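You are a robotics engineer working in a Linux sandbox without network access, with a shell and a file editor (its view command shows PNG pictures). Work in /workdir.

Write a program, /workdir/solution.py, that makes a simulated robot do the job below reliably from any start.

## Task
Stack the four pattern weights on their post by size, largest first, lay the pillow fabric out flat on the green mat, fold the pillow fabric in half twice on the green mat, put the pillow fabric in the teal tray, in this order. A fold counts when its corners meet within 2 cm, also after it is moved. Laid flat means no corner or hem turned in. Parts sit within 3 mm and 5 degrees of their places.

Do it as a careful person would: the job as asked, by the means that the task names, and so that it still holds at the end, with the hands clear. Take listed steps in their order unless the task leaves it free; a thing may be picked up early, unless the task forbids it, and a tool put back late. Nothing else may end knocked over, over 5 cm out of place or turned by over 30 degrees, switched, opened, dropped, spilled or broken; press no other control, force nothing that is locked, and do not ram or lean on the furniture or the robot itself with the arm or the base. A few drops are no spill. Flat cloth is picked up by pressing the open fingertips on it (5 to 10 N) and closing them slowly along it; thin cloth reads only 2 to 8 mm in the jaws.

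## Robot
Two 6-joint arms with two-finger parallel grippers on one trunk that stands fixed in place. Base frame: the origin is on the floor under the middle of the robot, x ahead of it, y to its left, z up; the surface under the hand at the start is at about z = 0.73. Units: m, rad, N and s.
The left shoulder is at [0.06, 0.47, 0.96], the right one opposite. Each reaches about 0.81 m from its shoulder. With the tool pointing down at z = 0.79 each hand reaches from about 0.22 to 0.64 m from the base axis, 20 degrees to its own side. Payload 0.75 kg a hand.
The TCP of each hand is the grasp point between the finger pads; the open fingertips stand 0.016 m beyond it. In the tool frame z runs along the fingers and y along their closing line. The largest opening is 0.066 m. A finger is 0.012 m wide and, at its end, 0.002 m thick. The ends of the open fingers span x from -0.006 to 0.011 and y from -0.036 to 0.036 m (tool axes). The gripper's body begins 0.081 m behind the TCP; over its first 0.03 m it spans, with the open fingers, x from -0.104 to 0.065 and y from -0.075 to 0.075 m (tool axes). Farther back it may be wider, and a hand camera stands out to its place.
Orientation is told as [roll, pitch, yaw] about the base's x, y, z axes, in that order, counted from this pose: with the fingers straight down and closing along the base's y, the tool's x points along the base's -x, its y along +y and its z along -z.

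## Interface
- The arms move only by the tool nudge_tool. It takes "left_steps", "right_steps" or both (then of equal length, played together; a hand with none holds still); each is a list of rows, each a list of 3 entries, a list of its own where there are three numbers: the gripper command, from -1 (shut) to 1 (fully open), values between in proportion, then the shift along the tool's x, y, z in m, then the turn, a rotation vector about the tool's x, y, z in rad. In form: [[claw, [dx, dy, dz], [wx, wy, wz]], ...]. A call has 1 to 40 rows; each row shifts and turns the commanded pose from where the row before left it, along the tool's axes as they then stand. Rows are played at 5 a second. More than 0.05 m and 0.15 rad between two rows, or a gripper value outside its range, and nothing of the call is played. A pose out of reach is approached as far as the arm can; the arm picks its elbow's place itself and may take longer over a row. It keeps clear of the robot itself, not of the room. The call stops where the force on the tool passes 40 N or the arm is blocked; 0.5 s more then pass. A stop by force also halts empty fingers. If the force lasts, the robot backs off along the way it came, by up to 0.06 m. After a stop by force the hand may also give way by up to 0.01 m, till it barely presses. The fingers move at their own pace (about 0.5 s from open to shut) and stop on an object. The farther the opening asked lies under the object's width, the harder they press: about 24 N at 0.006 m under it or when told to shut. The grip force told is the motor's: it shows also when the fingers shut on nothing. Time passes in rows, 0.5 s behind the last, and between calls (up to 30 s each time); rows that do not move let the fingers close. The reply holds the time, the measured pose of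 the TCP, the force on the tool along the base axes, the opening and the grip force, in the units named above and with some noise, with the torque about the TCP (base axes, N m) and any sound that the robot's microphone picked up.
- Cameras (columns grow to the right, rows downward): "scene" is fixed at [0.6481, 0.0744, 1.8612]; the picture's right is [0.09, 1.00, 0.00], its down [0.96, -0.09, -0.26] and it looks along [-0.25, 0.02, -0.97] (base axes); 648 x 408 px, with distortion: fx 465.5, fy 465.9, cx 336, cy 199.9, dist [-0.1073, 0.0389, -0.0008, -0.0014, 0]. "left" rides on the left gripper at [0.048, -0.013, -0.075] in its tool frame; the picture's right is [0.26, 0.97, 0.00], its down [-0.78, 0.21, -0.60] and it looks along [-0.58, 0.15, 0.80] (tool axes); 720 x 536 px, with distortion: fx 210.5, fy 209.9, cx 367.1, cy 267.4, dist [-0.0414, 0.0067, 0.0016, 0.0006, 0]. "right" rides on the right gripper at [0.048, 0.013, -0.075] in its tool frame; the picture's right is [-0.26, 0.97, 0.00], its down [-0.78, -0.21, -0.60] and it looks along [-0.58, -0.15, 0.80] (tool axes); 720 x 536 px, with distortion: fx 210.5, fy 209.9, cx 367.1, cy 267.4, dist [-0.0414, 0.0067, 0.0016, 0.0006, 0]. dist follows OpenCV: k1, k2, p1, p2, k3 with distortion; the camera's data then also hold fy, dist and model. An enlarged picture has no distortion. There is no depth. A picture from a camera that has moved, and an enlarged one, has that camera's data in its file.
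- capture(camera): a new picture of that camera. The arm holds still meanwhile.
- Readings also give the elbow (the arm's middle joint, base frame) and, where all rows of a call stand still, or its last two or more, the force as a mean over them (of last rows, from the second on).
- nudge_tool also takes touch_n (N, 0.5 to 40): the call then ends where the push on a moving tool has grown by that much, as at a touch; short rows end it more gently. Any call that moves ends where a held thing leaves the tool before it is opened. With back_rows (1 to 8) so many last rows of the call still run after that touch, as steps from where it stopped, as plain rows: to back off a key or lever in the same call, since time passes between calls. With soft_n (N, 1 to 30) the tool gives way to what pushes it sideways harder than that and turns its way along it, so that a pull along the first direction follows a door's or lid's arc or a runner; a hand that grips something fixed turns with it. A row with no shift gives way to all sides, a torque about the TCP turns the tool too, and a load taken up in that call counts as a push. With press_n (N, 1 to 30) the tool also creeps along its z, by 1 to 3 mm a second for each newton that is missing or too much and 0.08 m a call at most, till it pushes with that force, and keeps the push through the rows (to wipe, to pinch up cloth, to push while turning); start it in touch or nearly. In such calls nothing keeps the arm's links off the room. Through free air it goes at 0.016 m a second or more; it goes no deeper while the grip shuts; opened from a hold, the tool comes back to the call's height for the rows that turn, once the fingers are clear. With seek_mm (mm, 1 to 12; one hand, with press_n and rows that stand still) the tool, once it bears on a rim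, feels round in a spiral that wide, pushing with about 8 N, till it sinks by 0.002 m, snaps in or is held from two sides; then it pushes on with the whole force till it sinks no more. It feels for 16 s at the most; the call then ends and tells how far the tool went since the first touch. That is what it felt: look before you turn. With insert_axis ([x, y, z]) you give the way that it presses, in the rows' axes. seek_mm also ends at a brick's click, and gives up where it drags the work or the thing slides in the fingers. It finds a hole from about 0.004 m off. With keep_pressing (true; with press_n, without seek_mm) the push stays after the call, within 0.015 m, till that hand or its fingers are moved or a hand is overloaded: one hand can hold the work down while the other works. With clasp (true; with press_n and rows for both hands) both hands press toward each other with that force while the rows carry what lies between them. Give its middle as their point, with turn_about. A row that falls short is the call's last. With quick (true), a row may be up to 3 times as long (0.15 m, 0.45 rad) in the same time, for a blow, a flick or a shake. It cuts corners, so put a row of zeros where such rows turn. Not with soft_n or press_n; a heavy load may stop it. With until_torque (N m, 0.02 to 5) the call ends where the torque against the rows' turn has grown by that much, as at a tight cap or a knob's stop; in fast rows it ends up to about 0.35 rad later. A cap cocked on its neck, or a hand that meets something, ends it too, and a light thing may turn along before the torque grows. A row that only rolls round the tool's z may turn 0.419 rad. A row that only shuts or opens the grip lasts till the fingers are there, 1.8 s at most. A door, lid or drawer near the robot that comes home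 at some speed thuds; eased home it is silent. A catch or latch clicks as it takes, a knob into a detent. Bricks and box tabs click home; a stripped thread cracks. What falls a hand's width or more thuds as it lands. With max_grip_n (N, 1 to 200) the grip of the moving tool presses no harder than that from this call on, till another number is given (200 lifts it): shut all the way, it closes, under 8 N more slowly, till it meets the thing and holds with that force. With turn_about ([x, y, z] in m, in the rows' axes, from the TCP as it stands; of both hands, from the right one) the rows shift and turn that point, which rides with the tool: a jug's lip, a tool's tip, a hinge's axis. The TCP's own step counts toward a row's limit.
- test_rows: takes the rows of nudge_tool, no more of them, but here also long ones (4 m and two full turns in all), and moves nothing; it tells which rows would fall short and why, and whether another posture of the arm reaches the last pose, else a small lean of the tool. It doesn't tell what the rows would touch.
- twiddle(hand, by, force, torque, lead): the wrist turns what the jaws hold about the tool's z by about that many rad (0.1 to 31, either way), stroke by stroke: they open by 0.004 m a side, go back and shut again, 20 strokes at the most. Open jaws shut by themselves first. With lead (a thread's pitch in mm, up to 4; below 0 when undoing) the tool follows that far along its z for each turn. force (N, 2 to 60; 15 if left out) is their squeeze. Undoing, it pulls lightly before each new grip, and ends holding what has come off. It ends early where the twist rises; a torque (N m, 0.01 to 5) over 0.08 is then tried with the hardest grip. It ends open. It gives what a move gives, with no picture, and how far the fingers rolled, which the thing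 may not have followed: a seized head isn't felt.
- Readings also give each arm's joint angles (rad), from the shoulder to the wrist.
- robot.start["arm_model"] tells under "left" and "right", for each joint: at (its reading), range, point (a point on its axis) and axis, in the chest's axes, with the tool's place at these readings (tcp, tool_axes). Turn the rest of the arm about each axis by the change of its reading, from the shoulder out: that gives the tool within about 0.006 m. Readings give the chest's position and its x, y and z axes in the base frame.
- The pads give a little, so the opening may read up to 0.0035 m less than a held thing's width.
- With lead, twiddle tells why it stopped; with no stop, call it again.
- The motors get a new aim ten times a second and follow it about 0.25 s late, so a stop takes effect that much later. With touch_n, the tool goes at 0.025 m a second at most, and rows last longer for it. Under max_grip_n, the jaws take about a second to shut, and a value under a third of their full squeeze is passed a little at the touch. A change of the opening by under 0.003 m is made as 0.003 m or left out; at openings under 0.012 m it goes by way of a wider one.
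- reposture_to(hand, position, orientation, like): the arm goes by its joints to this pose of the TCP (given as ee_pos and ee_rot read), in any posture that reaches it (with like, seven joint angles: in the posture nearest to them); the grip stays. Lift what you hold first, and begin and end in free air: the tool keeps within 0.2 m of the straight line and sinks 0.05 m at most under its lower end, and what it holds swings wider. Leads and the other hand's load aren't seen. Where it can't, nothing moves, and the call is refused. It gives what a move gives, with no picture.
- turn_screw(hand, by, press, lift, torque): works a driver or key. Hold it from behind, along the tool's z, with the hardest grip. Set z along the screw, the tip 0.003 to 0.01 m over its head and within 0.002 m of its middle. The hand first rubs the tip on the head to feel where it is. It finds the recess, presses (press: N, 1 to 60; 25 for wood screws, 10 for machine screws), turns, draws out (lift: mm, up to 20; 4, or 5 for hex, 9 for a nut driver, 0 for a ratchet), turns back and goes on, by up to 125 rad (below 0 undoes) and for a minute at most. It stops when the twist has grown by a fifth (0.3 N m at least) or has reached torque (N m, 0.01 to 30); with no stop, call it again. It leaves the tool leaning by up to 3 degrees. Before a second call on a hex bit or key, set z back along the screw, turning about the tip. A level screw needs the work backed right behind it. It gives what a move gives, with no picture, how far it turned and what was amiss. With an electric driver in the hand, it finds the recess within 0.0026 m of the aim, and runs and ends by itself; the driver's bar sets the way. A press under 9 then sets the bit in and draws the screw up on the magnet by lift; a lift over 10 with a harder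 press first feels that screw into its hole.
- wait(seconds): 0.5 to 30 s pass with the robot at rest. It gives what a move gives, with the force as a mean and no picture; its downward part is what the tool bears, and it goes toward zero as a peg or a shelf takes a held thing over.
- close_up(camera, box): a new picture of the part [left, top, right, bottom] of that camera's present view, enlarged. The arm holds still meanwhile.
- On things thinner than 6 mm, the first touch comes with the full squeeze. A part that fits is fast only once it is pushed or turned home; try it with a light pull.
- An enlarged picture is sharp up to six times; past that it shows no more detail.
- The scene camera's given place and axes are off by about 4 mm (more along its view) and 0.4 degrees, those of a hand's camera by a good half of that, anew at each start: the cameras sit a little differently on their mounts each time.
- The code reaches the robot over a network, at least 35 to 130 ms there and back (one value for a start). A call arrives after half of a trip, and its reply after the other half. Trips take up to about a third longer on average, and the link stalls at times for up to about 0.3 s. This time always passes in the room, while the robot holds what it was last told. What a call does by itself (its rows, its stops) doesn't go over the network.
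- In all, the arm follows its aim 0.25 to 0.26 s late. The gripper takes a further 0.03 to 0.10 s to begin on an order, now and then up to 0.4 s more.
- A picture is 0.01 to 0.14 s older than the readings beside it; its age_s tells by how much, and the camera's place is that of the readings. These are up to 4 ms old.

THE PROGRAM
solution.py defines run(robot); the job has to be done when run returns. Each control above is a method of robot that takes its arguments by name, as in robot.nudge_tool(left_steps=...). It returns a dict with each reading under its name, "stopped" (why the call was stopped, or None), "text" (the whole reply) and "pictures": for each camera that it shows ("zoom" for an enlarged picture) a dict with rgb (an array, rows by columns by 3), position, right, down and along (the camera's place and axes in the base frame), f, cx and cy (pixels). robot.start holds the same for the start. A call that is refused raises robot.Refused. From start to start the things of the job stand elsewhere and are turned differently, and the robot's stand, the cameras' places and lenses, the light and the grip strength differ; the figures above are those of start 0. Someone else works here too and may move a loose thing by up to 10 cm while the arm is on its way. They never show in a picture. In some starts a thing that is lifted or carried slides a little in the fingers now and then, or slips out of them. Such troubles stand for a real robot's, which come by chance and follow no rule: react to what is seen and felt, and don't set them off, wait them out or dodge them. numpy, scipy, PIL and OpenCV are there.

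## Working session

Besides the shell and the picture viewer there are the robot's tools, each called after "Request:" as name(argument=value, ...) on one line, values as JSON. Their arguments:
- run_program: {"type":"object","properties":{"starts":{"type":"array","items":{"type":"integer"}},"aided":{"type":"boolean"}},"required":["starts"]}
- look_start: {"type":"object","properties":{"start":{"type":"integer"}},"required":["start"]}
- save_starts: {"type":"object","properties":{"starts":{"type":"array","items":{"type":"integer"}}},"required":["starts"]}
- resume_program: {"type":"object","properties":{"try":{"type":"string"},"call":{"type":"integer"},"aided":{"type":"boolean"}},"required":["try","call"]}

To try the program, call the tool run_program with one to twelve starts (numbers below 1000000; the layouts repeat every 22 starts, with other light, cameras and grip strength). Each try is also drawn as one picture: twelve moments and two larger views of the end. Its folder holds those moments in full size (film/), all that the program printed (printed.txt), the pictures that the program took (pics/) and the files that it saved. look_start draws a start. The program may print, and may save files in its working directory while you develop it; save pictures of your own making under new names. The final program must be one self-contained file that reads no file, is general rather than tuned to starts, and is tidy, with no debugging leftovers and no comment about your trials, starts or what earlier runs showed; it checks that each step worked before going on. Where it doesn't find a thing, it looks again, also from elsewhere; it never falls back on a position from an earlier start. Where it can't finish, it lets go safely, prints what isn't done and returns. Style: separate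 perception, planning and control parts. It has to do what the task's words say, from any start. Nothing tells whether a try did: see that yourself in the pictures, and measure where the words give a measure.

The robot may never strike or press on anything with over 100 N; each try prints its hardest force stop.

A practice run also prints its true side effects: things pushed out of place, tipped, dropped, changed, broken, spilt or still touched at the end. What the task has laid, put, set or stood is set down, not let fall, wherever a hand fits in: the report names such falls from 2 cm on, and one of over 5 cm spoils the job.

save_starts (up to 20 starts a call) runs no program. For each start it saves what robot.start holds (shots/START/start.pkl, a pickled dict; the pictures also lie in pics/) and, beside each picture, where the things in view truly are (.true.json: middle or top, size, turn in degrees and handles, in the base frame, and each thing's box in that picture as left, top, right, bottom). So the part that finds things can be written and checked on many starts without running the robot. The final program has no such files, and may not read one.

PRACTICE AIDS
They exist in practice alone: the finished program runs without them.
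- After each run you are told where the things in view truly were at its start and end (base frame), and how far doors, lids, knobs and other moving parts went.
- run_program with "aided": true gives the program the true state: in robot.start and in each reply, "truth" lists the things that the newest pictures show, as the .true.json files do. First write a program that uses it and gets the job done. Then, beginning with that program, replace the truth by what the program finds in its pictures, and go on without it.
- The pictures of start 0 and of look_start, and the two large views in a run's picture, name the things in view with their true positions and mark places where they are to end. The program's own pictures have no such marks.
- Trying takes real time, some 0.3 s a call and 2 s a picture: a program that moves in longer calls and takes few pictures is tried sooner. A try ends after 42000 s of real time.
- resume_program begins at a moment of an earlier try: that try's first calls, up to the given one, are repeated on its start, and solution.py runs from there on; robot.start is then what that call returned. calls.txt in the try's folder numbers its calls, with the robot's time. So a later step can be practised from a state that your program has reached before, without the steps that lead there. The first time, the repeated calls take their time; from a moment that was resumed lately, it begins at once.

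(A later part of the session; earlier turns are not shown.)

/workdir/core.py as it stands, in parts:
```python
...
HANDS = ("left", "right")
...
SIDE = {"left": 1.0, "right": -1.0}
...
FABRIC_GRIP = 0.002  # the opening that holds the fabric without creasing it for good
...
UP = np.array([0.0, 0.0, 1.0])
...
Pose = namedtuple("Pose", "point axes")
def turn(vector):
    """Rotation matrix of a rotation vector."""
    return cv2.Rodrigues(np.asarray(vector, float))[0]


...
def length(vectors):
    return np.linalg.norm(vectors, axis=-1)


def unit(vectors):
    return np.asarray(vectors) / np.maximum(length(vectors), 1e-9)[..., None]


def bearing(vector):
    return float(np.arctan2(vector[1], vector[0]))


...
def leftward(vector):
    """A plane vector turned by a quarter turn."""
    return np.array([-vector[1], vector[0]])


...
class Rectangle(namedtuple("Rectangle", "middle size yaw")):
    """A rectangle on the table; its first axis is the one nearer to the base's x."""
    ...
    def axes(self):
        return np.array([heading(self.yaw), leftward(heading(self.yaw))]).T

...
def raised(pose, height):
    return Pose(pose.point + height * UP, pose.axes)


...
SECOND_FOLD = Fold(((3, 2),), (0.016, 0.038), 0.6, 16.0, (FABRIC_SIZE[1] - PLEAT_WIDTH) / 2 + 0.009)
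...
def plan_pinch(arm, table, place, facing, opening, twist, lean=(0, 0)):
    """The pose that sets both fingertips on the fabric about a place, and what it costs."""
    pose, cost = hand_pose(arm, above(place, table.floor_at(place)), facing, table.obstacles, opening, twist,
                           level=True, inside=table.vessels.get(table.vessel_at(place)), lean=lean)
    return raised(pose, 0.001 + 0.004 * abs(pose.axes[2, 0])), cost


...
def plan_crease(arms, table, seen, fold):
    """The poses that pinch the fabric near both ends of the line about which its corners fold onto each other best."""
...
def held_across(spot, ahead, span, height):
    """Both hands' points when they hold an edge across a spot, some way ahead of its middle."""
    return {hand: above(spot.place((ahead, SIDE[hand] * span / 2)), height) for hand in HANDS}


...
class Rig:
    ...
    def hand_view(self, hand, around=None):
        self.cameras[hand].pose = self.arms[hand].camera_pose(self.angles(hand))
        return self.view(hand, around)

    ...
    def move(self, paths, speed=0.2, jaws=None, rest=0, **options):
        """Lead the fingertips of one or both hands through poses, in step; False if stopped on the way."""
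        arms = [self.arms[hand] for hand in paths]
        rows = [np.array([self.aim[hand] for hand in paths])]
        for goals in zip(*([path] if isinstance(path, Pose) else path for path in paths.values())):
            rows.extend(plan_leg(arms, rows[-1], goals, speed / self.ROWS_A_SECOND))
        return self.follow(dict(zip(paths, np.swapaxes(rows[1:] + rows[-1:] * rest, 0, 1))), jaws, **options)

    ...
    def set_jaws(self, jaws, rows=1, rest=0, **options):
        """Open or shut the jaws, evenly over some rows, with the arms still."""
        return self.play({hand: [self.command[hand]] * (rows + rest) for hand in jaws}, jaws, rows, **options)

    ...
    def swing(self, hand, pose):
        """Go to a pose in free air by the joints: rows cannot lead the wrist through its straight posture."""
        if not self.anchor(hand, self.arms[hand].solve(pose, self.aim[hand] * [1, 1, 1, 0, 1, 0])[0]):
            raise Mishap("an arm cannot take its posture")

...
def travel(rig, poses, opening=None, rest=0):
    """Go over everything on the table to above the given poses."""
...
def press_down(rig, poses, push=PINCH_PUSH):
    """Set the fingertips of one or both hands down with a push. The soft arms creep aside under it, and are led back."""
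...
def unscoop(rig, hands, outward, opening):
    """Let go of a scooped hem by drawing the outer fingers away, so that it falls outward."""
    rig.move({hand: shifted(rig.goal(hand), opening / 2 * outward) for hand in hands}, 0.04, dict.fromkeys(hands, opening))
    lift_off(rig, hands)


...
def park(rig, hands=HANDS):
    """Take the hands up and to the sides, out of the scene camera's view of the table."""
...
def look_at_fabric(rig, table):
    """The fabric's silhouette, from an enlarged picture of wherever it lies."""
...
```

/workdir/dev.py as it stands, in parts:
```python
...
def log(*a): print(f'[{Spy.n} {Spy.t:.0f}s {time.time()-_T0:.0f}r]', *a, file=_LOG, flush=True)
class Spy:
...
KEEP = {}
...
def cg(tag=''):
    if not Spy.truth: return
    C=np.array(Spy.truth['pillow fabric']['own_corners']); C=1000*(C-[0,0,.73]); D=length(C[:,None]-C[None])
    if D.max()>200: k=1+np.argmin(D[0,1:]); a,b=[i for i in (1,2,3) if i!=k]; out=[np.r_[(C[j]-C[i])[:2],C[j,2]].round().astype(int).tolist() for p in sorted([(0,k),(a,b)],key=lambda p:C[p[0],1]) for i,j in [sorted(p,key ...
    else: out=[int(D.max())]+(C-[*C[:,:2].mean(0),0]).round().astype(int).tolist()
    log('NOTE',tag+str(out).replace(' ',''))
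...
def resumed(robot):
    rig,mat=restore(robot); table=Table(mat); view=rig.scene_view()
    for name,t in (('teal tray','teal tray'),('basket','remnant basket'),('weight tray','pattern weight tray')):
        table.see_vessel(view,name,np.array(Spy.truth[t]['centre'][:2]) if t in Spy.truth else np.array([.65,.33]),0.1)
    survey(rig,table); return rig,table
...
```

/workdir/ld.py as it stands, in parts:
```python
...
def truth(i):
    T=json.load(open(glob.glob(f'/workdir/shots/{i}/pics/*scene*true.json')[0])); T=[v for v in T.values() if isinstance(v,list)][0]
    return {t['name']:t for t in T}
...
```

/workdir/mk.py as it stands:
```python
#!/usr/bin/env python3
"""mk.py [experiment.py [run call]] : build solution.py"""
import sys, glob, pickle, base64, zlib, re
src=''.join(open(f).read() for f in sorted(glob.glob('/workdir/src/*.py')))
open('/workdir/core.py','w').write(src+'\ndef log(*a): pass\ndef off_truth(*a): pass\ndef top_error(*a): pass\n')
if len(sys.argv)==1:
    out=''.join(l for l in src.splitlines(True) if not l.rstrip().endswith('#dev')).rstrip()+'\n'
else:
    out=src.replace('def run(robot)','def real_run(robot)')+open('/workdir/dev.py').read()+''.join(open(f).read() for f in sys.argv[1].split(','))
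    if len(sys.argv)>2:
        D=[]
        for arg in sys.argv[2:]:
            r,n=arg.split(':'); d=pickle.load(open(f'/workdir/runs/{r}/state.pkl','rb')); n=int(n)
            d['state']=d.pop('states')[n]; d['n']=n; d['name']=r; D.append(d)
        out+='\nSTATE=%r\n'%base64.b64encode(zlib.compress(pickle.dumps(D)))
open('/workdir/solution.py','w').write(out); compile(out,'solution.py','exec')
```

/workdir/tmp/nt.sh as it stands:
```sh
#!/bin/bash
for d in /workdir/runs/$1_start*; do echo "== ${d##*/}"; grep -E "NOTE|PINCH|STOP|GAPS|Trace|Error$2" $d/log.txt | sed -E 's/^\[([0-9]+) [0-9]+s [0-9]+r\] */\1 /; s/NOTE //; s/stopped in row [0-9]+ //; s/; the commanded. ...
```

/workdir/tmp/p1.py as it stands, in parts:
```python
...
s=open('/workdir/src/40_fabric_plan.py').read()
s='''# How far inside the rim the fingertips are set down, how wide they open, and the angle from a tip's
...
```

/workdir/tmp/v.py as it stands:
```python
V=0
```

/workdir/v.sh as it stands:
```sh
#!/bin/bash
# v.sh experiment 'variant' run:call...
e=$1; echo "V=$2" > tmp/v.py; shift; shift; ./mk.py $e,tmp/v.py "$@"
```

View /workdir/tmp/a.png

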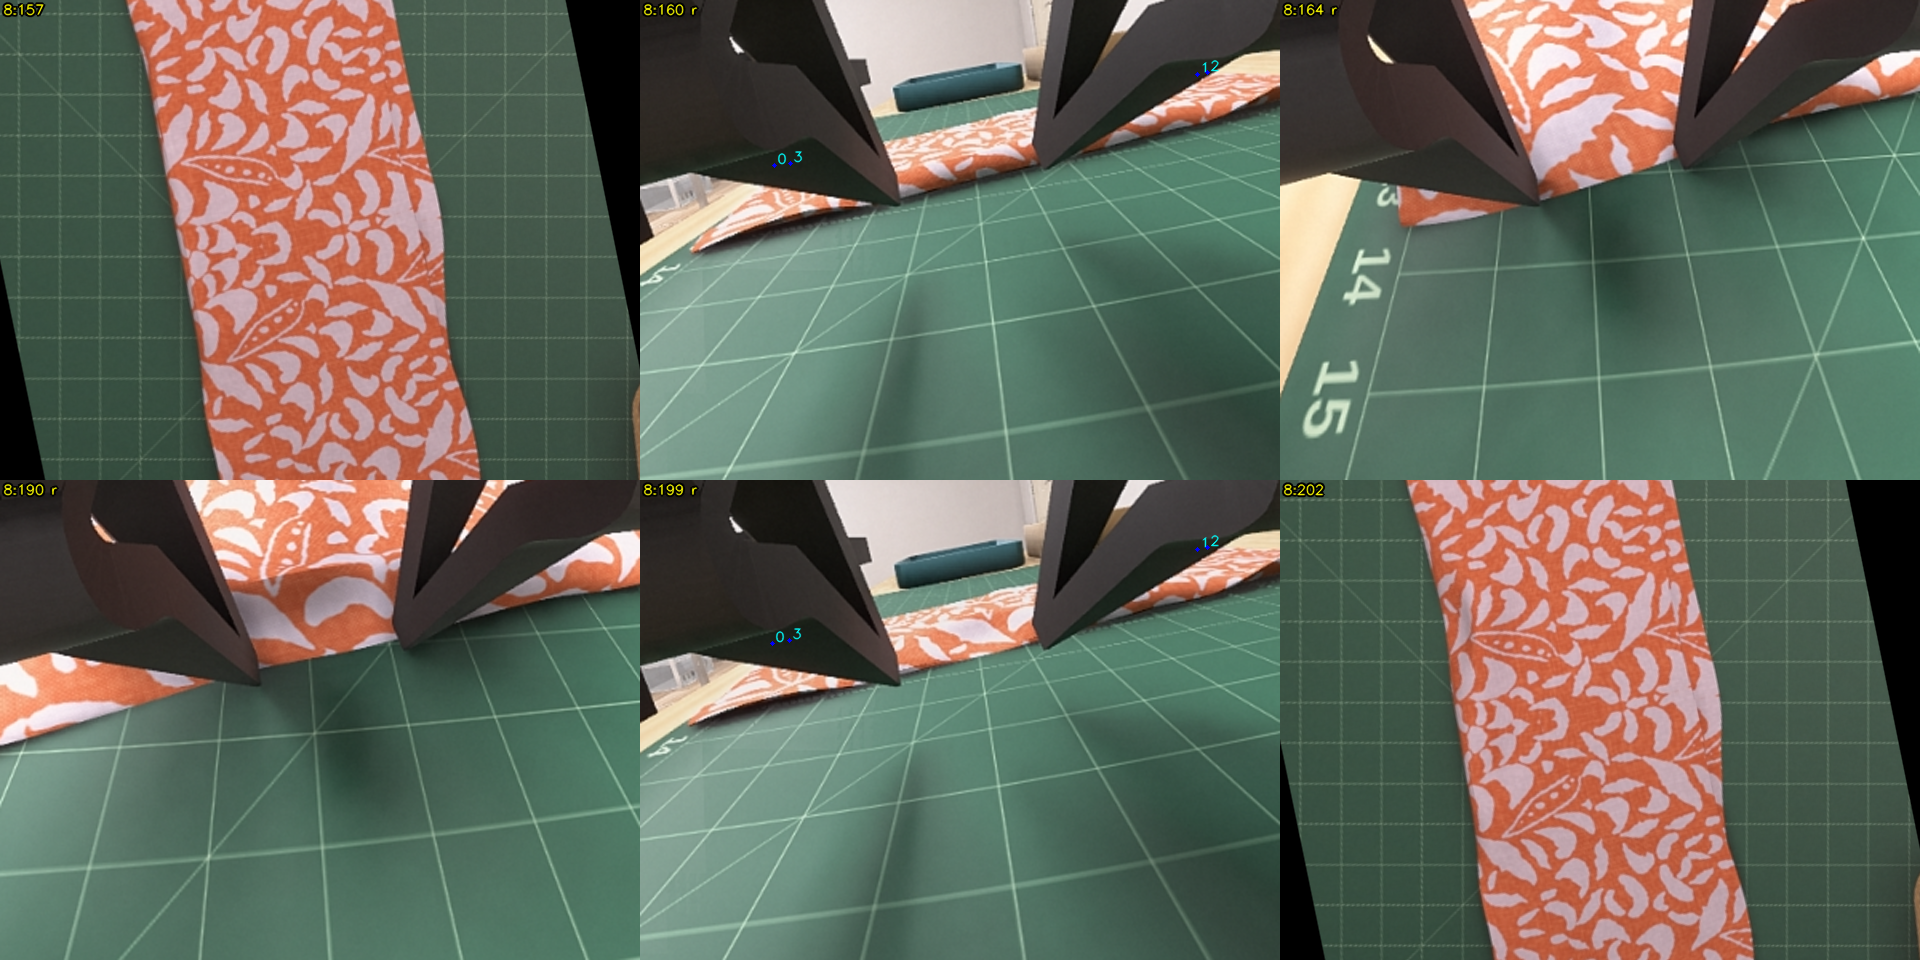

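```bash
cd /workdir; R=0.16 python3 tmp/hv.py 037 5 8:167-170,175-183 038:8:168-170,176-184; sed -n '/^def scoop/,/^def let_go/p' tmp/src_042/55_hands.py
```

```text
def scoop(rig, table, places, inward, layers):
    """Take all layers at one or two places on a hem; tells the poses of the grips, or None if a layer stayed behind."""
    middle = np.mean(list(places.values()), axis=0)
    plans = {hand: plan_scoop(rig.arms[hand], table, place, inward, layers, 0.56 * unit(middle - place))
             for hand, place in places.items()}
    poses = {hand: pose for hand, (pose, _) in plans.items()}
    if max(cost for _, cost in plans.values()) > 10:
        raise Mishap("a hem is out of reach")
    travel(rig, poses, SCOOP_BITE + SCOOP_RUN_UP)
    press_down(rig, poses, SCOOP_PUSH)
    grips = {hand: Pose(rig.tip(hand).point, pose.axes) for hand, pose in poses.items()}
    rig.set_jaws(dict.fromkeys(poses, FABRIC_GRIP), rows=9)
    rig.move({hand: raised(pose, 0.04) for hand, pose in poses.items()}, speed=0.1)
    for h in poses: log('PINCHED', h, rig.opening(h)); rig.hand_view(h); log('VIEW1')  #dev
    cg('sc'); C = np.array(Spy.truth['pillow fabric']['own_corners'])  #dev
    if C[length(C[:, :2] - middle) < 0.15, 2].min() > 0.74:
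        return grips
    log('NOTE MISSED')  #dev
    rig.move({hand: raised(shifted(pose, 0.01 * inward), 0.006) for hand, pose in poses.items()}, speed=0.1)
    unscoop(rig, poses, -inward, 0.05)
    return None


def let_go(rig, hands, opening):
```

View /workdir/tmp/a.png

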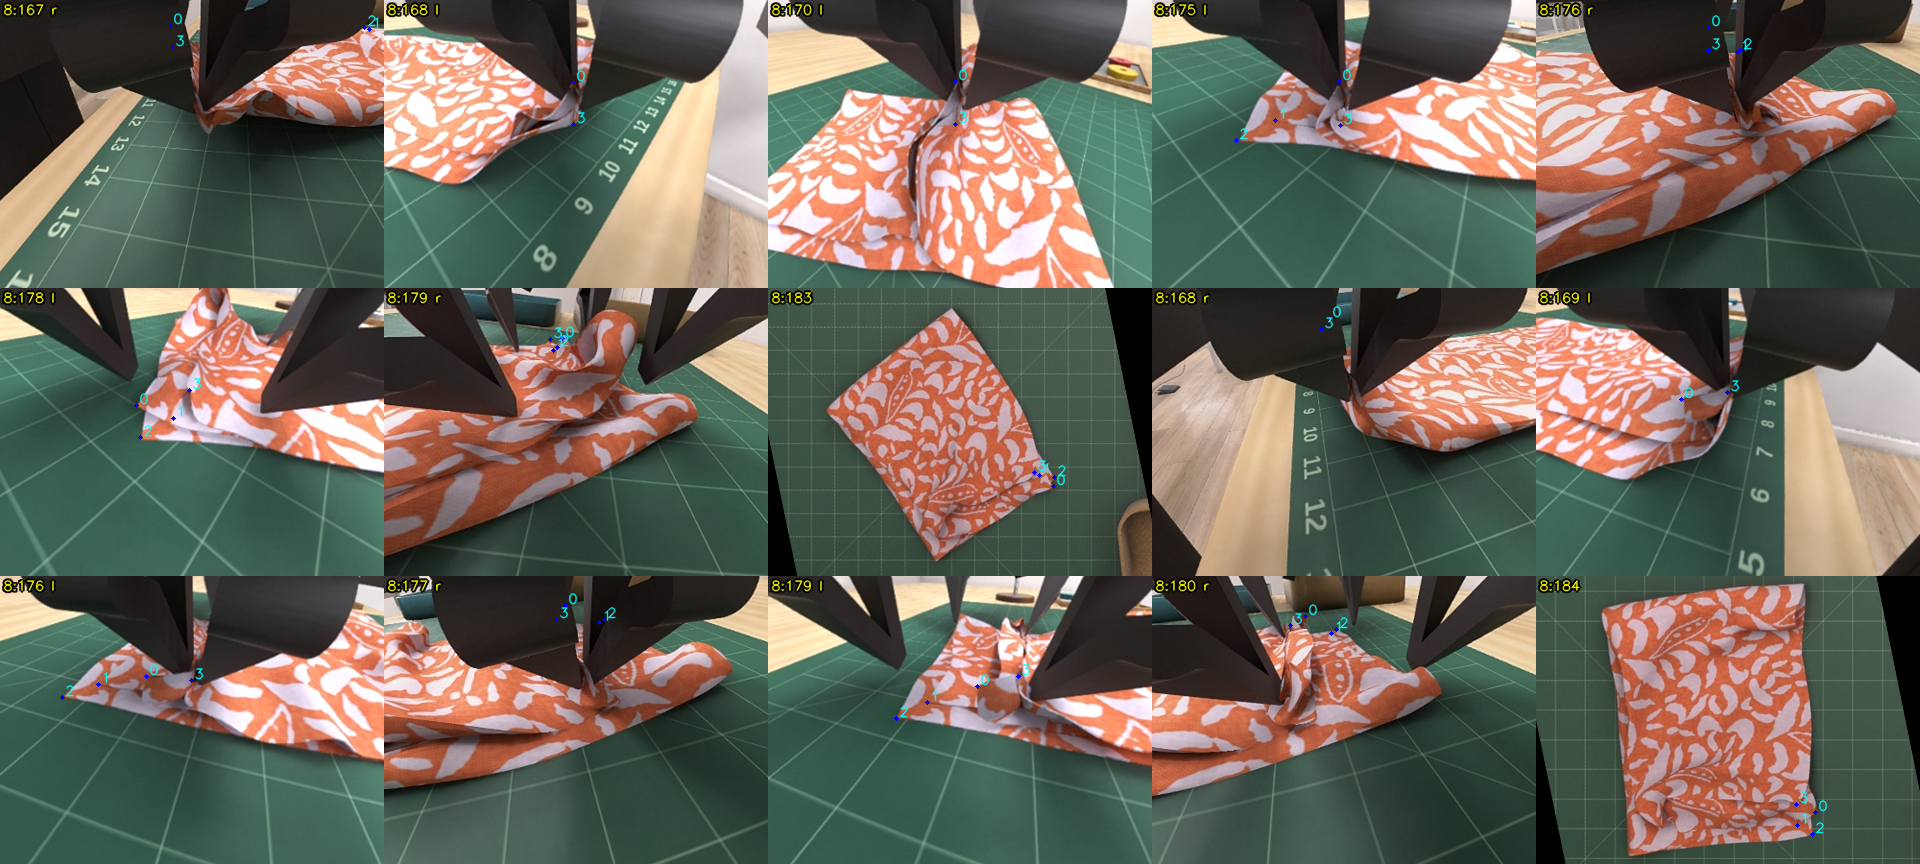

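```bash
cd /workdir; cat >> dev.py <<'E'
def modes(tag):
    if not Spy.truth: return
    f=Spy.truth['pillow fabric']; C=1000*np.array(f['own_corners']); m=C[:,:2].mean(0); r=unit(m-1000*np.array(f['centre'][:2]))
    P=(C[:,:2]-m)@np.array([r,leftward(r)*KEEP.get('tsign',1)]).T; s=lambda v:str(v.round().astype(int).tolist()).replace(' ','')
    M=np.array([[1,-1,-1,1],[-1,-1,1,1],[1,-1,1,-1]])/2   # half c0c3 - c1c2, inner - outer, skew
    log('NOTE',tag,int(length(C[:,None]-C[None]).max()),'r'+s(M@P[:,0])+'t'+s(M@P[:,1])+'z%d'%(C[:,2].max()-730))
E
cat > e32.py <<'E'
def main(robot):
    rig,table=resumed(robot); log('NOTE',{k:v for k,v in V.items() if k!='T'}); seen=look_at_fabric(rig,table); way=V.get('way',-1); KEEP['tsign']=-way
    fold=SECOND_FOLD._replace(insets=(0.0,0.0)); ends=plan_crease(rig.arms,table,seen,fold); along=unit((ends['left'].point-ends['right'].point)[:2]); ahead=-leftward(along)
    opening=dict(zip(HANDS,V.get('w',(0.048,0.048))))
    grips={h:plan_pinch(rig.arms[h],table,ends[h].point[:2]-way*b*ahead-SIDE[h]*i*along,-SIDE[h]*along,opening[h],0.0,-SIDE[h]*l*along)[0] for h,b,i,l in zip(HANDS,V['bias'],V.get('insets',(0.018,0.038)),V.get('lean',(0.6,0.6)))}
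    travel(rig,grips,0.048); rig.set_jaws(opening); press_down(rig,grips,V.get('push',16.))
    rig.set_jaws(dict.fromkeys(HANDS,FABRIC_GRIP),rows=6)
    rig.move({hand: raised(grip, 0.04) for hand, grip in grips.items()}, speed=0.1)
    for h in HANDS: log('PINCHED', h, rig.opening(h))
    goal=Rectangle(np.array([0.44+0.115*way,0.0]),None,0.); drop=0.206
    crease = grips["left"].point - grips["right"].point; swing = turn((goal.yaw - bearing(-leftward(crease[:2]))) * UP)
    rig.move({h:raised(grips[h],drop+0.03) for h in HANDS},speed=0.12)
    for k,T in enumerate(V['T']):
        def at(short,height,share=1,tilt=1):
            st=held_across(goal,-way*short,length(crease)-0.002+T.get('span',0),height)
            return {h:Pose(st[h]+SIDE[h]*tilt*T.get('tilt',0)/2*UP,turn(np.array([0,way*share*r,0]))@swing@grips[h].axes) for h,r in zip(HANDS,T.get('roll',(0,0)))}
        def go(S,**kw): rig.move({h:[s[h] for s in S] for h in HANDS},**kw)
        go([at(drop+0.04,drop+0.02)],speed=0.15,rest=2); rig.hand_view('left'); cg('hang')
        go([at(drop-0.05,drop-0.025),at(0.035,0.025,1,0),at(0.0,0.008,1,0)],speed=T.get('speed',0.12),rest=1); rig.hand_view('left'); modes(str(T).replace(' ',''))
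    unscoop(rig,HANDS,way*goal.axes[:,0],0.03); park(rig); look_at_fabric(rig,table); cg(); modes('END')
E
./v.sh e32.py 'dict(bias=(0.006,0.003),T=[{},{},dict(roll=(0.7,0)),dict(roll=(0.7,0.7)),dict(roll=(-0.7,0)),dict(tilt=0.03),dict(tilt=-0.03),{}])' 043_start8:153
```

```text
(no output)
```

Request:
resume_program(try="043_start8", call=153, aided=true)

```text
start 8: the program ran to its end; ended at 298 s after 51 calls; force stops 0; side effects: none; picture: runs/055_start8/film.png
truly, at the start (base frame, m): weight post middle [0.56, -0.364, 0.772], turned -36.0 degrees; large pattern weight middle [0.422, -0.431, 0.744], turned -90.0 degrees; medium pattern weight middle [0.329, -0.364, 0.744], turned -90.0 degrees; small pattern weight middle [0.329, -0.442, 0.744], turned -90.0 degrees; tiny pattern weight middle [0.407, -0.353, 0.744], turned -172.0 degrees; pillow fabric middle [0.647, 0.311, 0.753], its own corners [[0.718, 0.412, 0.745], [0.546, 0.39, 0.739], [0.56, 0.217, 0.739], [0.761, 0.244, 0.747]], 28% lying open; green mat top [0.475, -0.025, 0.73], turned 90.0 degrees; fabric tray top [0.398, 0.363, 0.734], turned -87.0 degrees; pattern weight tray middle [0.375, -0.401, 0.736], turned -90.0 degrees
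truly, at the end (base frame, m): weight post middle [0.56, -0.364, 0.772], turned -36.0 degrees; large pattern weight middle [0.422, -0.431, 0.744], turned -90.0 degrees; medium pattern weight middle [0.329, -0.364, 0.744], turned -90.0 degrees; small pattern weight middle [0.329, -0.442, 0.744], turned -90.0 degrees; tiny pattern weight middle [0.407, -0.353, 0.744], turned -172.0 degrees; pillow fabric middle [0.405, -0.013, 0.737], its own corners [[0.511, 0.036, 0.731], [0.494, 0.067, 0.739], [0.52, 0.062, 0.745], [0.505, 0.04, 0.73]], 26% lying open; green mat top [0.475, -0.025, 0.73], turned 90.0 degrees; fabric tray top [0.398, 0.363, 0.734], turned -87.0 degrees; teal tray middle [0.398, 0.363, 0.75], turned -87.0 degrees; pattern weight tray middle [0.375, -0.401, 0.736], turned -90.0 degrees
```

```bash
cd /workdir; tmp/nt.sh 055 | tr '|' '\n'; R=0.16 python3 tmp/hv.py 055 6 8:158-260
```

```text
== 055_start8
155 {'bias': (0.006, 0.003)}
166 Pl0.0032
166 Pr0.0025
169 hang[52,[-27,10,25],[13,4,46],[21,-8,14],[-8,-4,21]]
171 {} 51 r[-41,3,11]t[-1,-18,1]z12
173 hang[38,[-18,0,14],[12,7,36],[20,-4,7],[-12,-4,15]]
175 {} 38 r[-27,10,7]t[-10,-20,1]z1
177 hang[53,[-27,3,25],[15,10,48],[25,-2,16],[-13,-10,26]]
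179 {'roll':(0.7,0)} 40 r[-22,10,8]t[2,-23,-1]z2
181 hang[52,[-27,7,24],[14,5,46],[23,-7,14],[-10,-4,27]]
183 {'roll':(0.7,0.7)} 37 r[-17,12,7]t[1,-22,-3]z8
185 hang[55,[-26,1,18],[14,10,28],[27,1,1],[-15,-12,14]]
187 {'roll':(-0.7,0)} 48 r[-28,9,7]t[13,-17,3]z2
189 hang[52,[-27,3,36],[15,6,52],[22,-3,19],[-9,-7,30]]
191 {'tilt':0.03} 21 r[0,4,11]t[1,-9,-5]z18
193 hang[50,[-22,-6,1],[10,10,19],[28,0,1],[-16,-4,1]]
195 {'tilt':-0.03} 46 r[-25,4,13]t[-31,-2,-14]z1
197 hang[41,[-18,-6,16],[10,12,41],[18,0,11],[-8,-6,25]]
199 {} 40 r[-23,13,7]t[-17,-10,-7]z18
204 [36,[4,-15,1],[-14,16,9],[12,11,15],[-2,-11,0]]
204 END 36 r[-13,8,11]t[-23,-6,-12]z15
```

View /workdir/tmp/a.png

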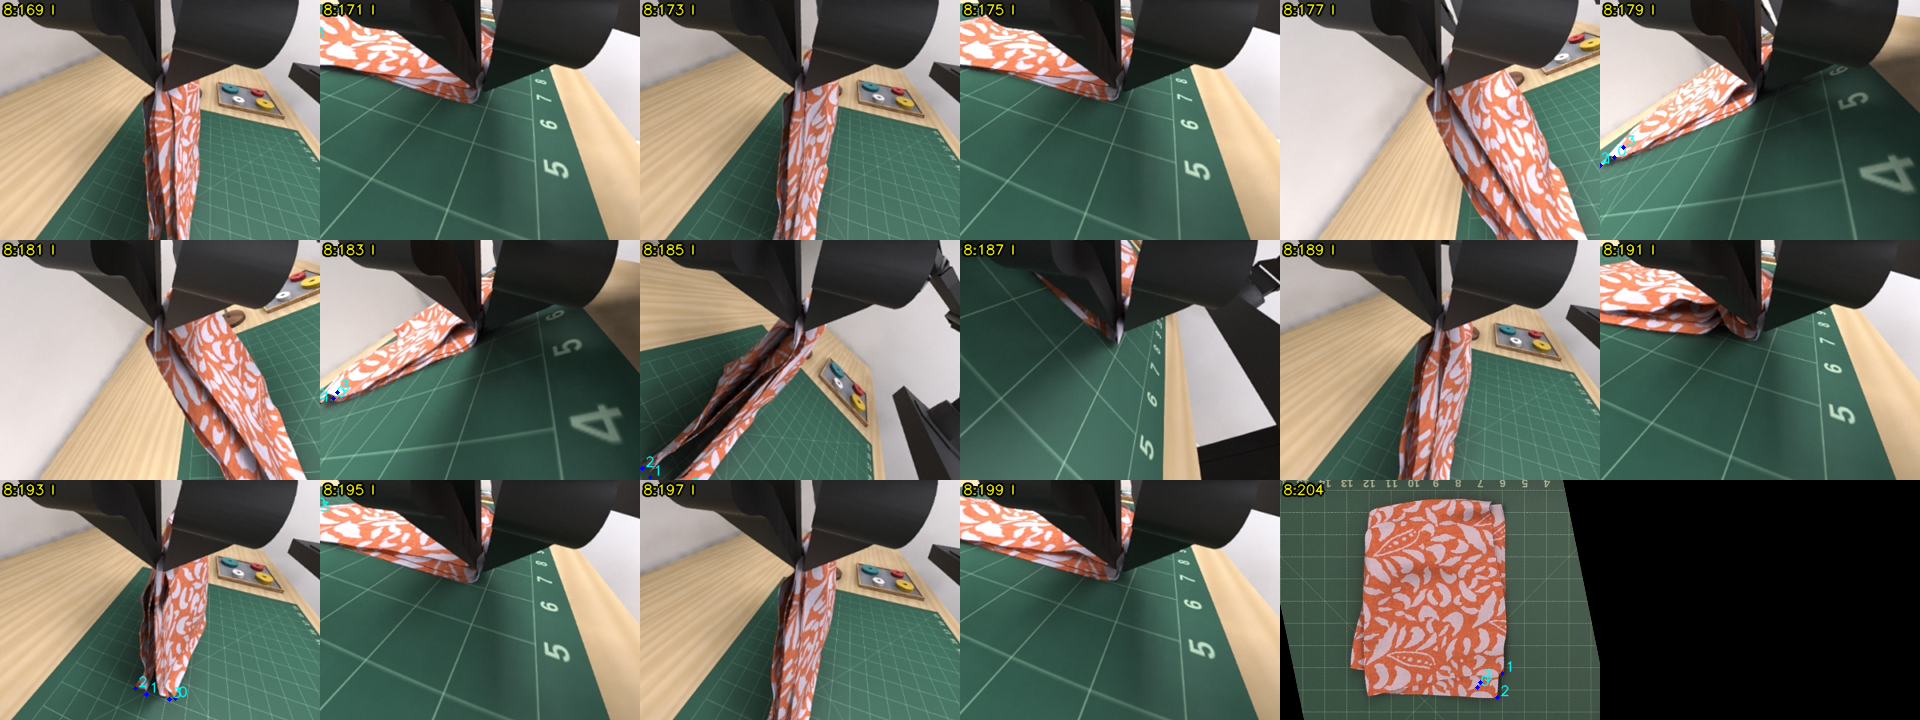

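```bash
cd /workdir; wc -l src/* *.py; cat src/80_fold.py
```

```text
   145 src/00_head.py
   195 src/10_view.py
   119 src/15_things.py
   200 src/20_fabric_view.py
   129 src/30_arm.py
    70 src/35_reach.py
    26 src/38_weight_plan.py
   192 src/40_fabric_plan.py
   177 src/50_rig.py
   130 src/55_hands.py
    58 src/60_calib.py
   140 src/65_weights.py
   229 src/75_fabric.py
    29 src/80_fold.py
    21 cam.py
  1843 core.py
    15 cors.py
   121 dev.py
    29 e1.py
    80 e10.py
    46 e11.py
    43 e12.py
    40 e13.py
    24 e14.py
    12 e15.py
    10 e16.py
    21 e17.py
     4 e18.py
    39 e19.py
    19 e2.py
    55 e20.py
    49 e21.py
    15 e22.py
    15 e23.py
    35 e24.py
    10 e25.py
    21 e26.py
    19 e27.py
    37 e28.py
    21 e29.py
    25 e3.py
    16 e30.py
    14 e31.py
    20 e32.py
     9 e33.py
    25 e4.py
    54 e5.py
    33 e6.py
     9 e7.py
    22 e8.py
    35 e9.py
    12 ed.py
    35 fitm.py
    40 kin.py
    30 ld.py
    16 mk.py
    14 mont.py
    23 pick.py
    57 reg.py
  1983 solution.py
    12 summ.py
    21 tops.py
    25 xb.py
    54 xf.py
    68 xlib.py
  7135 total
def fold_in_half(rig, table, seen, fold, goal, way):
    """Lift the fabric by the line where it is to crease, so that its halves hang together, and trail it down on the mat."""
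    grips = plan_crease(rig.arms, table, seen, fold)
    travel(rig, grips, PLEAT_WIDTH)
    press_down(rig, grips, fold.push)
    rig.set_jaws(dict.fromkeys(HANDS, FABRIC_GRIP), rows=6)
    rig.move({hand: raised(grip, 0.04) for hand, grip in grips.items()}, speed=0.1)
    for h in HANDS: log('PINCHED', h, rig.opening(h)); rig.hand_view(h)  #dev
    paths = plan_trail(grips, goal, way, fold.drop)
    rig.move({hand: path[:2] for hand, path in paths.items()}, speed=0.12, rest=3)
    cg('hang'); rig.hand_view('right')  #dev
    rig.move({hand: path[2:] for hand, path in paths.items()}, speed=0.12, rest=1)
    cg('down')  #dev
    unscoop(rig, HANDS, way * goal.axes[:, 0], 0.04)


def put_in_tray(rig, table, seen):
    """Take the packet by its crease and draw it over the tray's near wall, so that its layers stay lying on each other."""
    tray = table.vessels["teal tray"].outline
    way = tray.axes[:, 1]
    scoop(rig, table, seen.rim_toward(way), -way)
    wall, axes = -tray.size[1] / 2, hand_axes(tray.axes[:, 0])
    rig.move({"left": [Pose(above(tray.place((0.0, wall + past)), height), axes) for past, height in (
        (-0.04, 0.075), (0.03, 0.065), (0.08, 0.025), (0.13, 0.022))]}, speed=0.08)
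    rig.hand_view('left'); cg('rim')  #dev
    rig.move({"left": [Pose(above(tray.place((0.0, wall + past)), height), axes) for past, height in (
        (0.205, 0.02), (0.21, 0.013))]}, speed=0.08, rest=1)
    rig.hand_view('left'); cg('in'); where(rig, 'left')  #dev
    unscoop(rig, ["left"], way, 0.026)
```

```bash
cd /workdir; cat src/40_fabric_plan.py
```

```text
# How far inside the rim the fingertips are set down, how wide they open, and the angle from a tip's
# middle line to the pleat that they raise.
Bite = namedtuple("Bite", "margin opening slant")
HEAP_BITE = Bite(0.008, 0.05, 0.0)
# Where a hand has a corner, along and across the corner's middle line, and how it is turned from that line.
Grip = namedtuple("Grip", "offset skew")
HANGING_GRIP = Grip(np.array([0.022, 0.0]), 0.0)
# The corners of the silhouette that a fold brings together, how far from the crease's ends the left and the
# right hand pinch it, how far they lean apart, how hard they press, and how far the fabric hangs from them.
Fold = namedtuple("Fold", "mates insets lean push drop")
FIRST_FOLD = Fold(((0, 1), (3, 2)), (0.014, 0.014), 0.15, 11.0, (FABRIC_SIZE[0] - PLEAT_WIDTH) / 2 + 0.005)
SECOND_FOLD = Fold(((3, 2),), (0.016, 0.038), 0.6, 16.0, (FABRIC_SIZE[1] - PLEAT_WIDTH) / 2 + 0.009)
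TURNED_STRIP = Rectangle(np.array([0.48, -0.005]), None, -1.4)


def hem_bite(hand, way):
    """The bite that gathers the end of a hem which both hands will hold, and will lay down going ahead (1) or back (-1)."""
    return Bite(0.01, PLEAT_WIDTH, -way * SIDE[hand] * np.pi / 4)


def plan_pinch(arm, table, place, facing, opening, twist, lean=(0, 0)):
    """The pose that sets both fingertips on the fabric about a place, and what it costs."""
    pose, cost = hand_pose(arm, above(place, table.floor_at(place)), facing, table.obstacles, opening, twist,
                           level=True, inside=table.vessels.get(table.vessel_at(place)), lean=lean)
    return raised(pose, 0.001 + 0.004 * abs(pose.axes[2, 0])), cost


def plan_bite(arm, table, tip, bite, swing=0.0):
    """The pose in which to pinch a tip that will then be turned by some angle, and what it costs."""
    edges = heading(bearing(tip.inward) + np.array([-np.pi / 4, np.pi / 4]))
    outward = bearing(arm.outward(tip.place))
    facing = heading(outward + min((wrapped(bearing(tip.inward) + bite.slant + half - outward) for half in (0, np.pi)),
                                   key=lambda twist: max(1.3 * abs(twist), abs(twist + swing))))
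    for freedom in (1.5, 0.2):
        place = tip.place + (bite.margin + bite.opening / 2 * np.abs(edges @ leftward(facing))) @ edges
        pose, cost = plan_pinch(arm, table, place, facing, bite.opening, freedom)
        facing = facing_of(pose)
    return pose, cost


def grip_on(corner, pose):
    return Grip(np.array([corner.inward, leftward(corner.inward)]) @ (pose.point[:2] - corner.place),
                bearing(facing_of(pose)) - bearing(corner.inward))


def plan_release(arm, table, grip, corner):
    """The pose in which a hand has a held corner in a given place."""
    place = corner.place + grip.offset @ [corner.inward, leftward(corner.inward)]
    return plan_pinch(arm, table, place, heading(bearing(corner.inward) + grip.skew), PLEAT_WIDTH, 0.8)[0]


def plan_scoop(arm, table, edge, inward):
    """The pose with one fingertip on the mat before an edge of the packet and one on its four layers, and what it costs."""
    opening = SCOOP_BITE + SCOOP_RUN_UP
    facing = leftward(inward) * np.copysign(1, leftward(inward) @ arm.outward(edge))
    pose, cost = plan_pinch(arm, table, edge + (SCOOP_BITE - opening / 2) * inward, facing, opening, 0.0)
    tilt = turn(-4 * LAYER / opening * np.r_[leftward(inward), 0])
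    return Pose(pose.point + 2 * LAYER * UP, tilt @ pose.axes), cost


def plan_heap_grip(arms, table, seen, tried):
    """The hand and the place on its rim by which to lift a heap of fabric, away from places tried in vain.

    In a vessel the fingers have most room at the middle of a side."""
    tips, vessel = seen.corners() + seen.tips(), table.vessels.get(table.vessel_at(seen.middle))
    if vessel:
        floor = vessel.outline.grown(-0.012)
        tips = [Tip(floor.place(side * floor.size / 2 + aside * leftward(side)), -floor.axes @ side, np.pi + 3 * abs(aside))
                for side, aside in product(heading(np.arange(4) * np.pi / 2), (-0.035, -0.012, 0.012, 0.035))]

    def cost(option):
        hand, tip = option
        return (0.03 * plan_bite(arms[hand], table, tip, HEAP_BITE)[1] + 0.5 * abs(tip.angle - np.pi / 2)
                + 2 * abs(table.mat.local(tip.place)[1]) + 0.8 * tip.place[0]
                + 0.2 * sum(length(tip.place - place) < 0.015 for place in tried))

    return min(product(HANDS, tips), key=cost)


def plan_spot(table):
    """Where the flat fabric is to lie: on the mat, near the robot, and clear of what stands around."""
    mat, obstacles = table.mat, table.obstacles
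    edge = np.linspace(-0.5, 0.5, 12)
    rim = np.array([part for t in edge for part in ((t, -0.5), (t, 0.5), (0.5, t))]) * FABRIC_SIZE

    def cost(spot):
        free = clearance(obstacles, above(spot.place(rim))).min()
        elbow_room = clearance([thing for thing in obstacles if thing.height > 0.02], above(spot.corners))
        return (30 * max(0.015 - free, 0) + 30 * max(0.015 - mat.depth(spot.corners).min(), 0)
                + 30 * np.sum(np.maximum(0.09 - elbow_room, 0) ** 2) + abs(spot.middle[0] - 0.46) + 3 * spot.yaw ** 2
                + 0.5 * abs(mat.local(spot.middle)[1]))

    return min((Rectangle(mat.place((x, y)), FABRIC_SIZE, mat.yaw + yaw) for x, y, yaw in product(
        np.arange(-0.04, 0.041, 0.01), np.arange(-0.05, 0.051, 0.005), np.arange(-0.2, 0.21, 0.04))), key=cost)


def next_corner(arm, table, seen, bite, held, loosed):
    """The corner that shares a long hem with a held one, once the fabric has been trailed away from the robot
    by that corner and by another point; None if it is hidden. It trails on that point's side."""
    tips = [tip for tip in seen.tips() if tip.angle < 2.1 and tip.place[0] < seen.rim[:, 0].min() + 0.08
            and length(tip.place - held[:2]) > length(tip.place - loosed[:2]) - 0.02
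            and plan_bite(arm, table, tip, bite)[1] < 10]
    return min(tips, key=lambda tip: abs(length(above(tip.place) - held) - HEM_SPAN - 0.03), default=None)


def plan_stretch(seen, line):
    """The strokes, by hand, that draw the fabric taut between a right and a left corner."""
    right, left = (seen.corners()[index] for index in line)
    pull = unit(left.place - right.place) * np.clip(seen.shortfall(line) / 2 + 0.004, 0.005, 0.04)
    return {hand: (corner.place + 0.035 * corner.inward, SIDE[hand] * pull) for hand, corner in zip(HANDS, (left, right))}


def plan_stroke(arm, table, place, shift):
    """The pose in which shut fingertips begin a stroke, and what it costs."""
    floor, inside = table.floor_at(place), table.vessels.get(table.vessel_at(place))
    pose, cost = max((hand_pose(arm, above(end, floor), None, table.obstacles, STROKING_JAWS, 1.5, inside=inside)
                      for end in (place, place + shift)), key=lambda option: option[1])
    return Pose(above(place, floor + 0.002), pose.axes), cost


def stages(start, goal):
    """The ways that a thing lies while it is turned and shifted from a start to a goal."""
    return [Rectangle(start.middle + share * (goal.middle - start.middle), None, start.yaw + share * (goal.yaw - start.yaw))
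            for share in np.linspace(0, 1, 10)]


def plan_strip_turn(arms, table, strip):
    """The poses through which shut fingertips near its two ends turn the strip till it points away from the robot."""
    paths = {hand: [] for hand in HANDS}
    for (index, stage), hand in product(enumerate(stages(strip, TURNED_STRIP)), HANDS):
        place = stage.place((-0.015, SIDE[hand] * (0.15 + 0.0004 * index) - 0.01))
        pose, _ = hand_pose(arms[hand], above(place, 0.002), heading(stage.yaw + 0.75 - 0.75 * SIDE[hand]), table.obstacles,
                            STROKING_JAWS, lean=0.3 * arms[hand].outward(place))
        paths[hand].append(raised(pose, 0.005 * length(pose.axes[2, :2])))
    return paths


def plan_packet_turn(arms, table, packet, goal):
    """The poses through which the left hand's open fingertips turn the packet."""
    return {"left": [plan_pinch(arms["left"], table, stage.middle, heading(stage.yaw), FULL_OPENING, 0.0)[0]
                     for stage in stages(packet, goal)]}


def plan_crease(arms, table, seen, fold):
    """The poses that pinch the fabric near both ends of the line about which its corners fold onto each other best."""
    places = np.array([corner.place for corner in seen.corners()])[np.array(fold.mates)]
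    middle = places.mean((0, 1))
    along = heading(np.angle(-np.prod((places - middle) @ [1, 1j], axis=1).sum()) / 2 + np.pi / 2)
    line = [place for place in middle + np.arange(-0.3, 0.3, 0.001)[:, None] * along if seen.depth(place) > 0]
    ends = {"left": line[-1], "right": line[0]}
    return {hand: plan_pinch(arms[hand], table, ends[hand] - SIDE[hand] * inset * along, -SIDE[hand] * along, PLEAT_WIDTH, 0.0,
                             -SIDE[hand] * fold.lean * along)[0] for hand, inset in zip(HANDS, fold.insets)}


def plan_trail(grips, goal, way, drop):
    """The poses through which two hands lift the fabric by its crease, and lay it down with the crease across a goal."""
    crease = grips["left"].point - grips["right"].point
    swing = turn((goal.yaw - bearing(-leftward(crease[:2]))) * UP)
    stations = [held_across(goal, -way * short, length(crease) - 0.002, height) for short, height in (
        (drop + 0.04, drop + 0.02), (drop + 0.03, drop + 0.006), (drop - 0.04, drop - 0.025), (0.03, 0.025), (0.0, 0.006))]
    return {hand: [raised(grip, drop + 0.03)] + [Pose(station[hand], swing @ grip.axes) for station in stations]
            for hand, grip in grips.items()}


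def held_across(spot, ahead, span, height):
    """Both hands' points when they hold an edge across a spot, some way ahead of its middle."""
    return {hand: above(spot.place((ahead, SIDE[hand] * span / 2)), height) for hand in HANDS}


def landing(drop, height):
    """For fabric that hangs down by a drop: how far short of its place and how high the held edge
    goes on the way down, so that the rest trails out behind it."""
    return [(drop + 0.05, drop + 0.04), (drop + 0.05, drop + 0.015), (0.78 * drop, 0.78 * drop),
            (0.03, 0.02 + height), (0.0, height)]


def plan_carry(arms, table, facings, stations):
    """Each holding hand's poses through stations, which tell the fingertips' points by hand.

    Two hands that hold the fabric up lean away from each other, so that they keep clear of it."""
    paths = {hand: [] for hand in stations[0]}
    for station in stations:
        middle = np.mean(list(station.values()), axis=0)
        for hand, point in station.items():
            lean = unit((middle - point)[:2]) * max(point[2] - TABLE_Z, 1.2 - 7 * length((middle - point)[:2]))
            outward = bearing(arms[hand].outward(point))
            facing = heading(outward + np.clip(wrapped(bearing(facings[hand]) - outward), -2.4, 2.4))
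            paths[hand].append(hand_pose(arms[hand], point, facing, table.obstacles, 0.03, 0.3, lean=lean,
                                         inside=table.vessels.get(table.vessel_at(point)))[0])
    return paths
```

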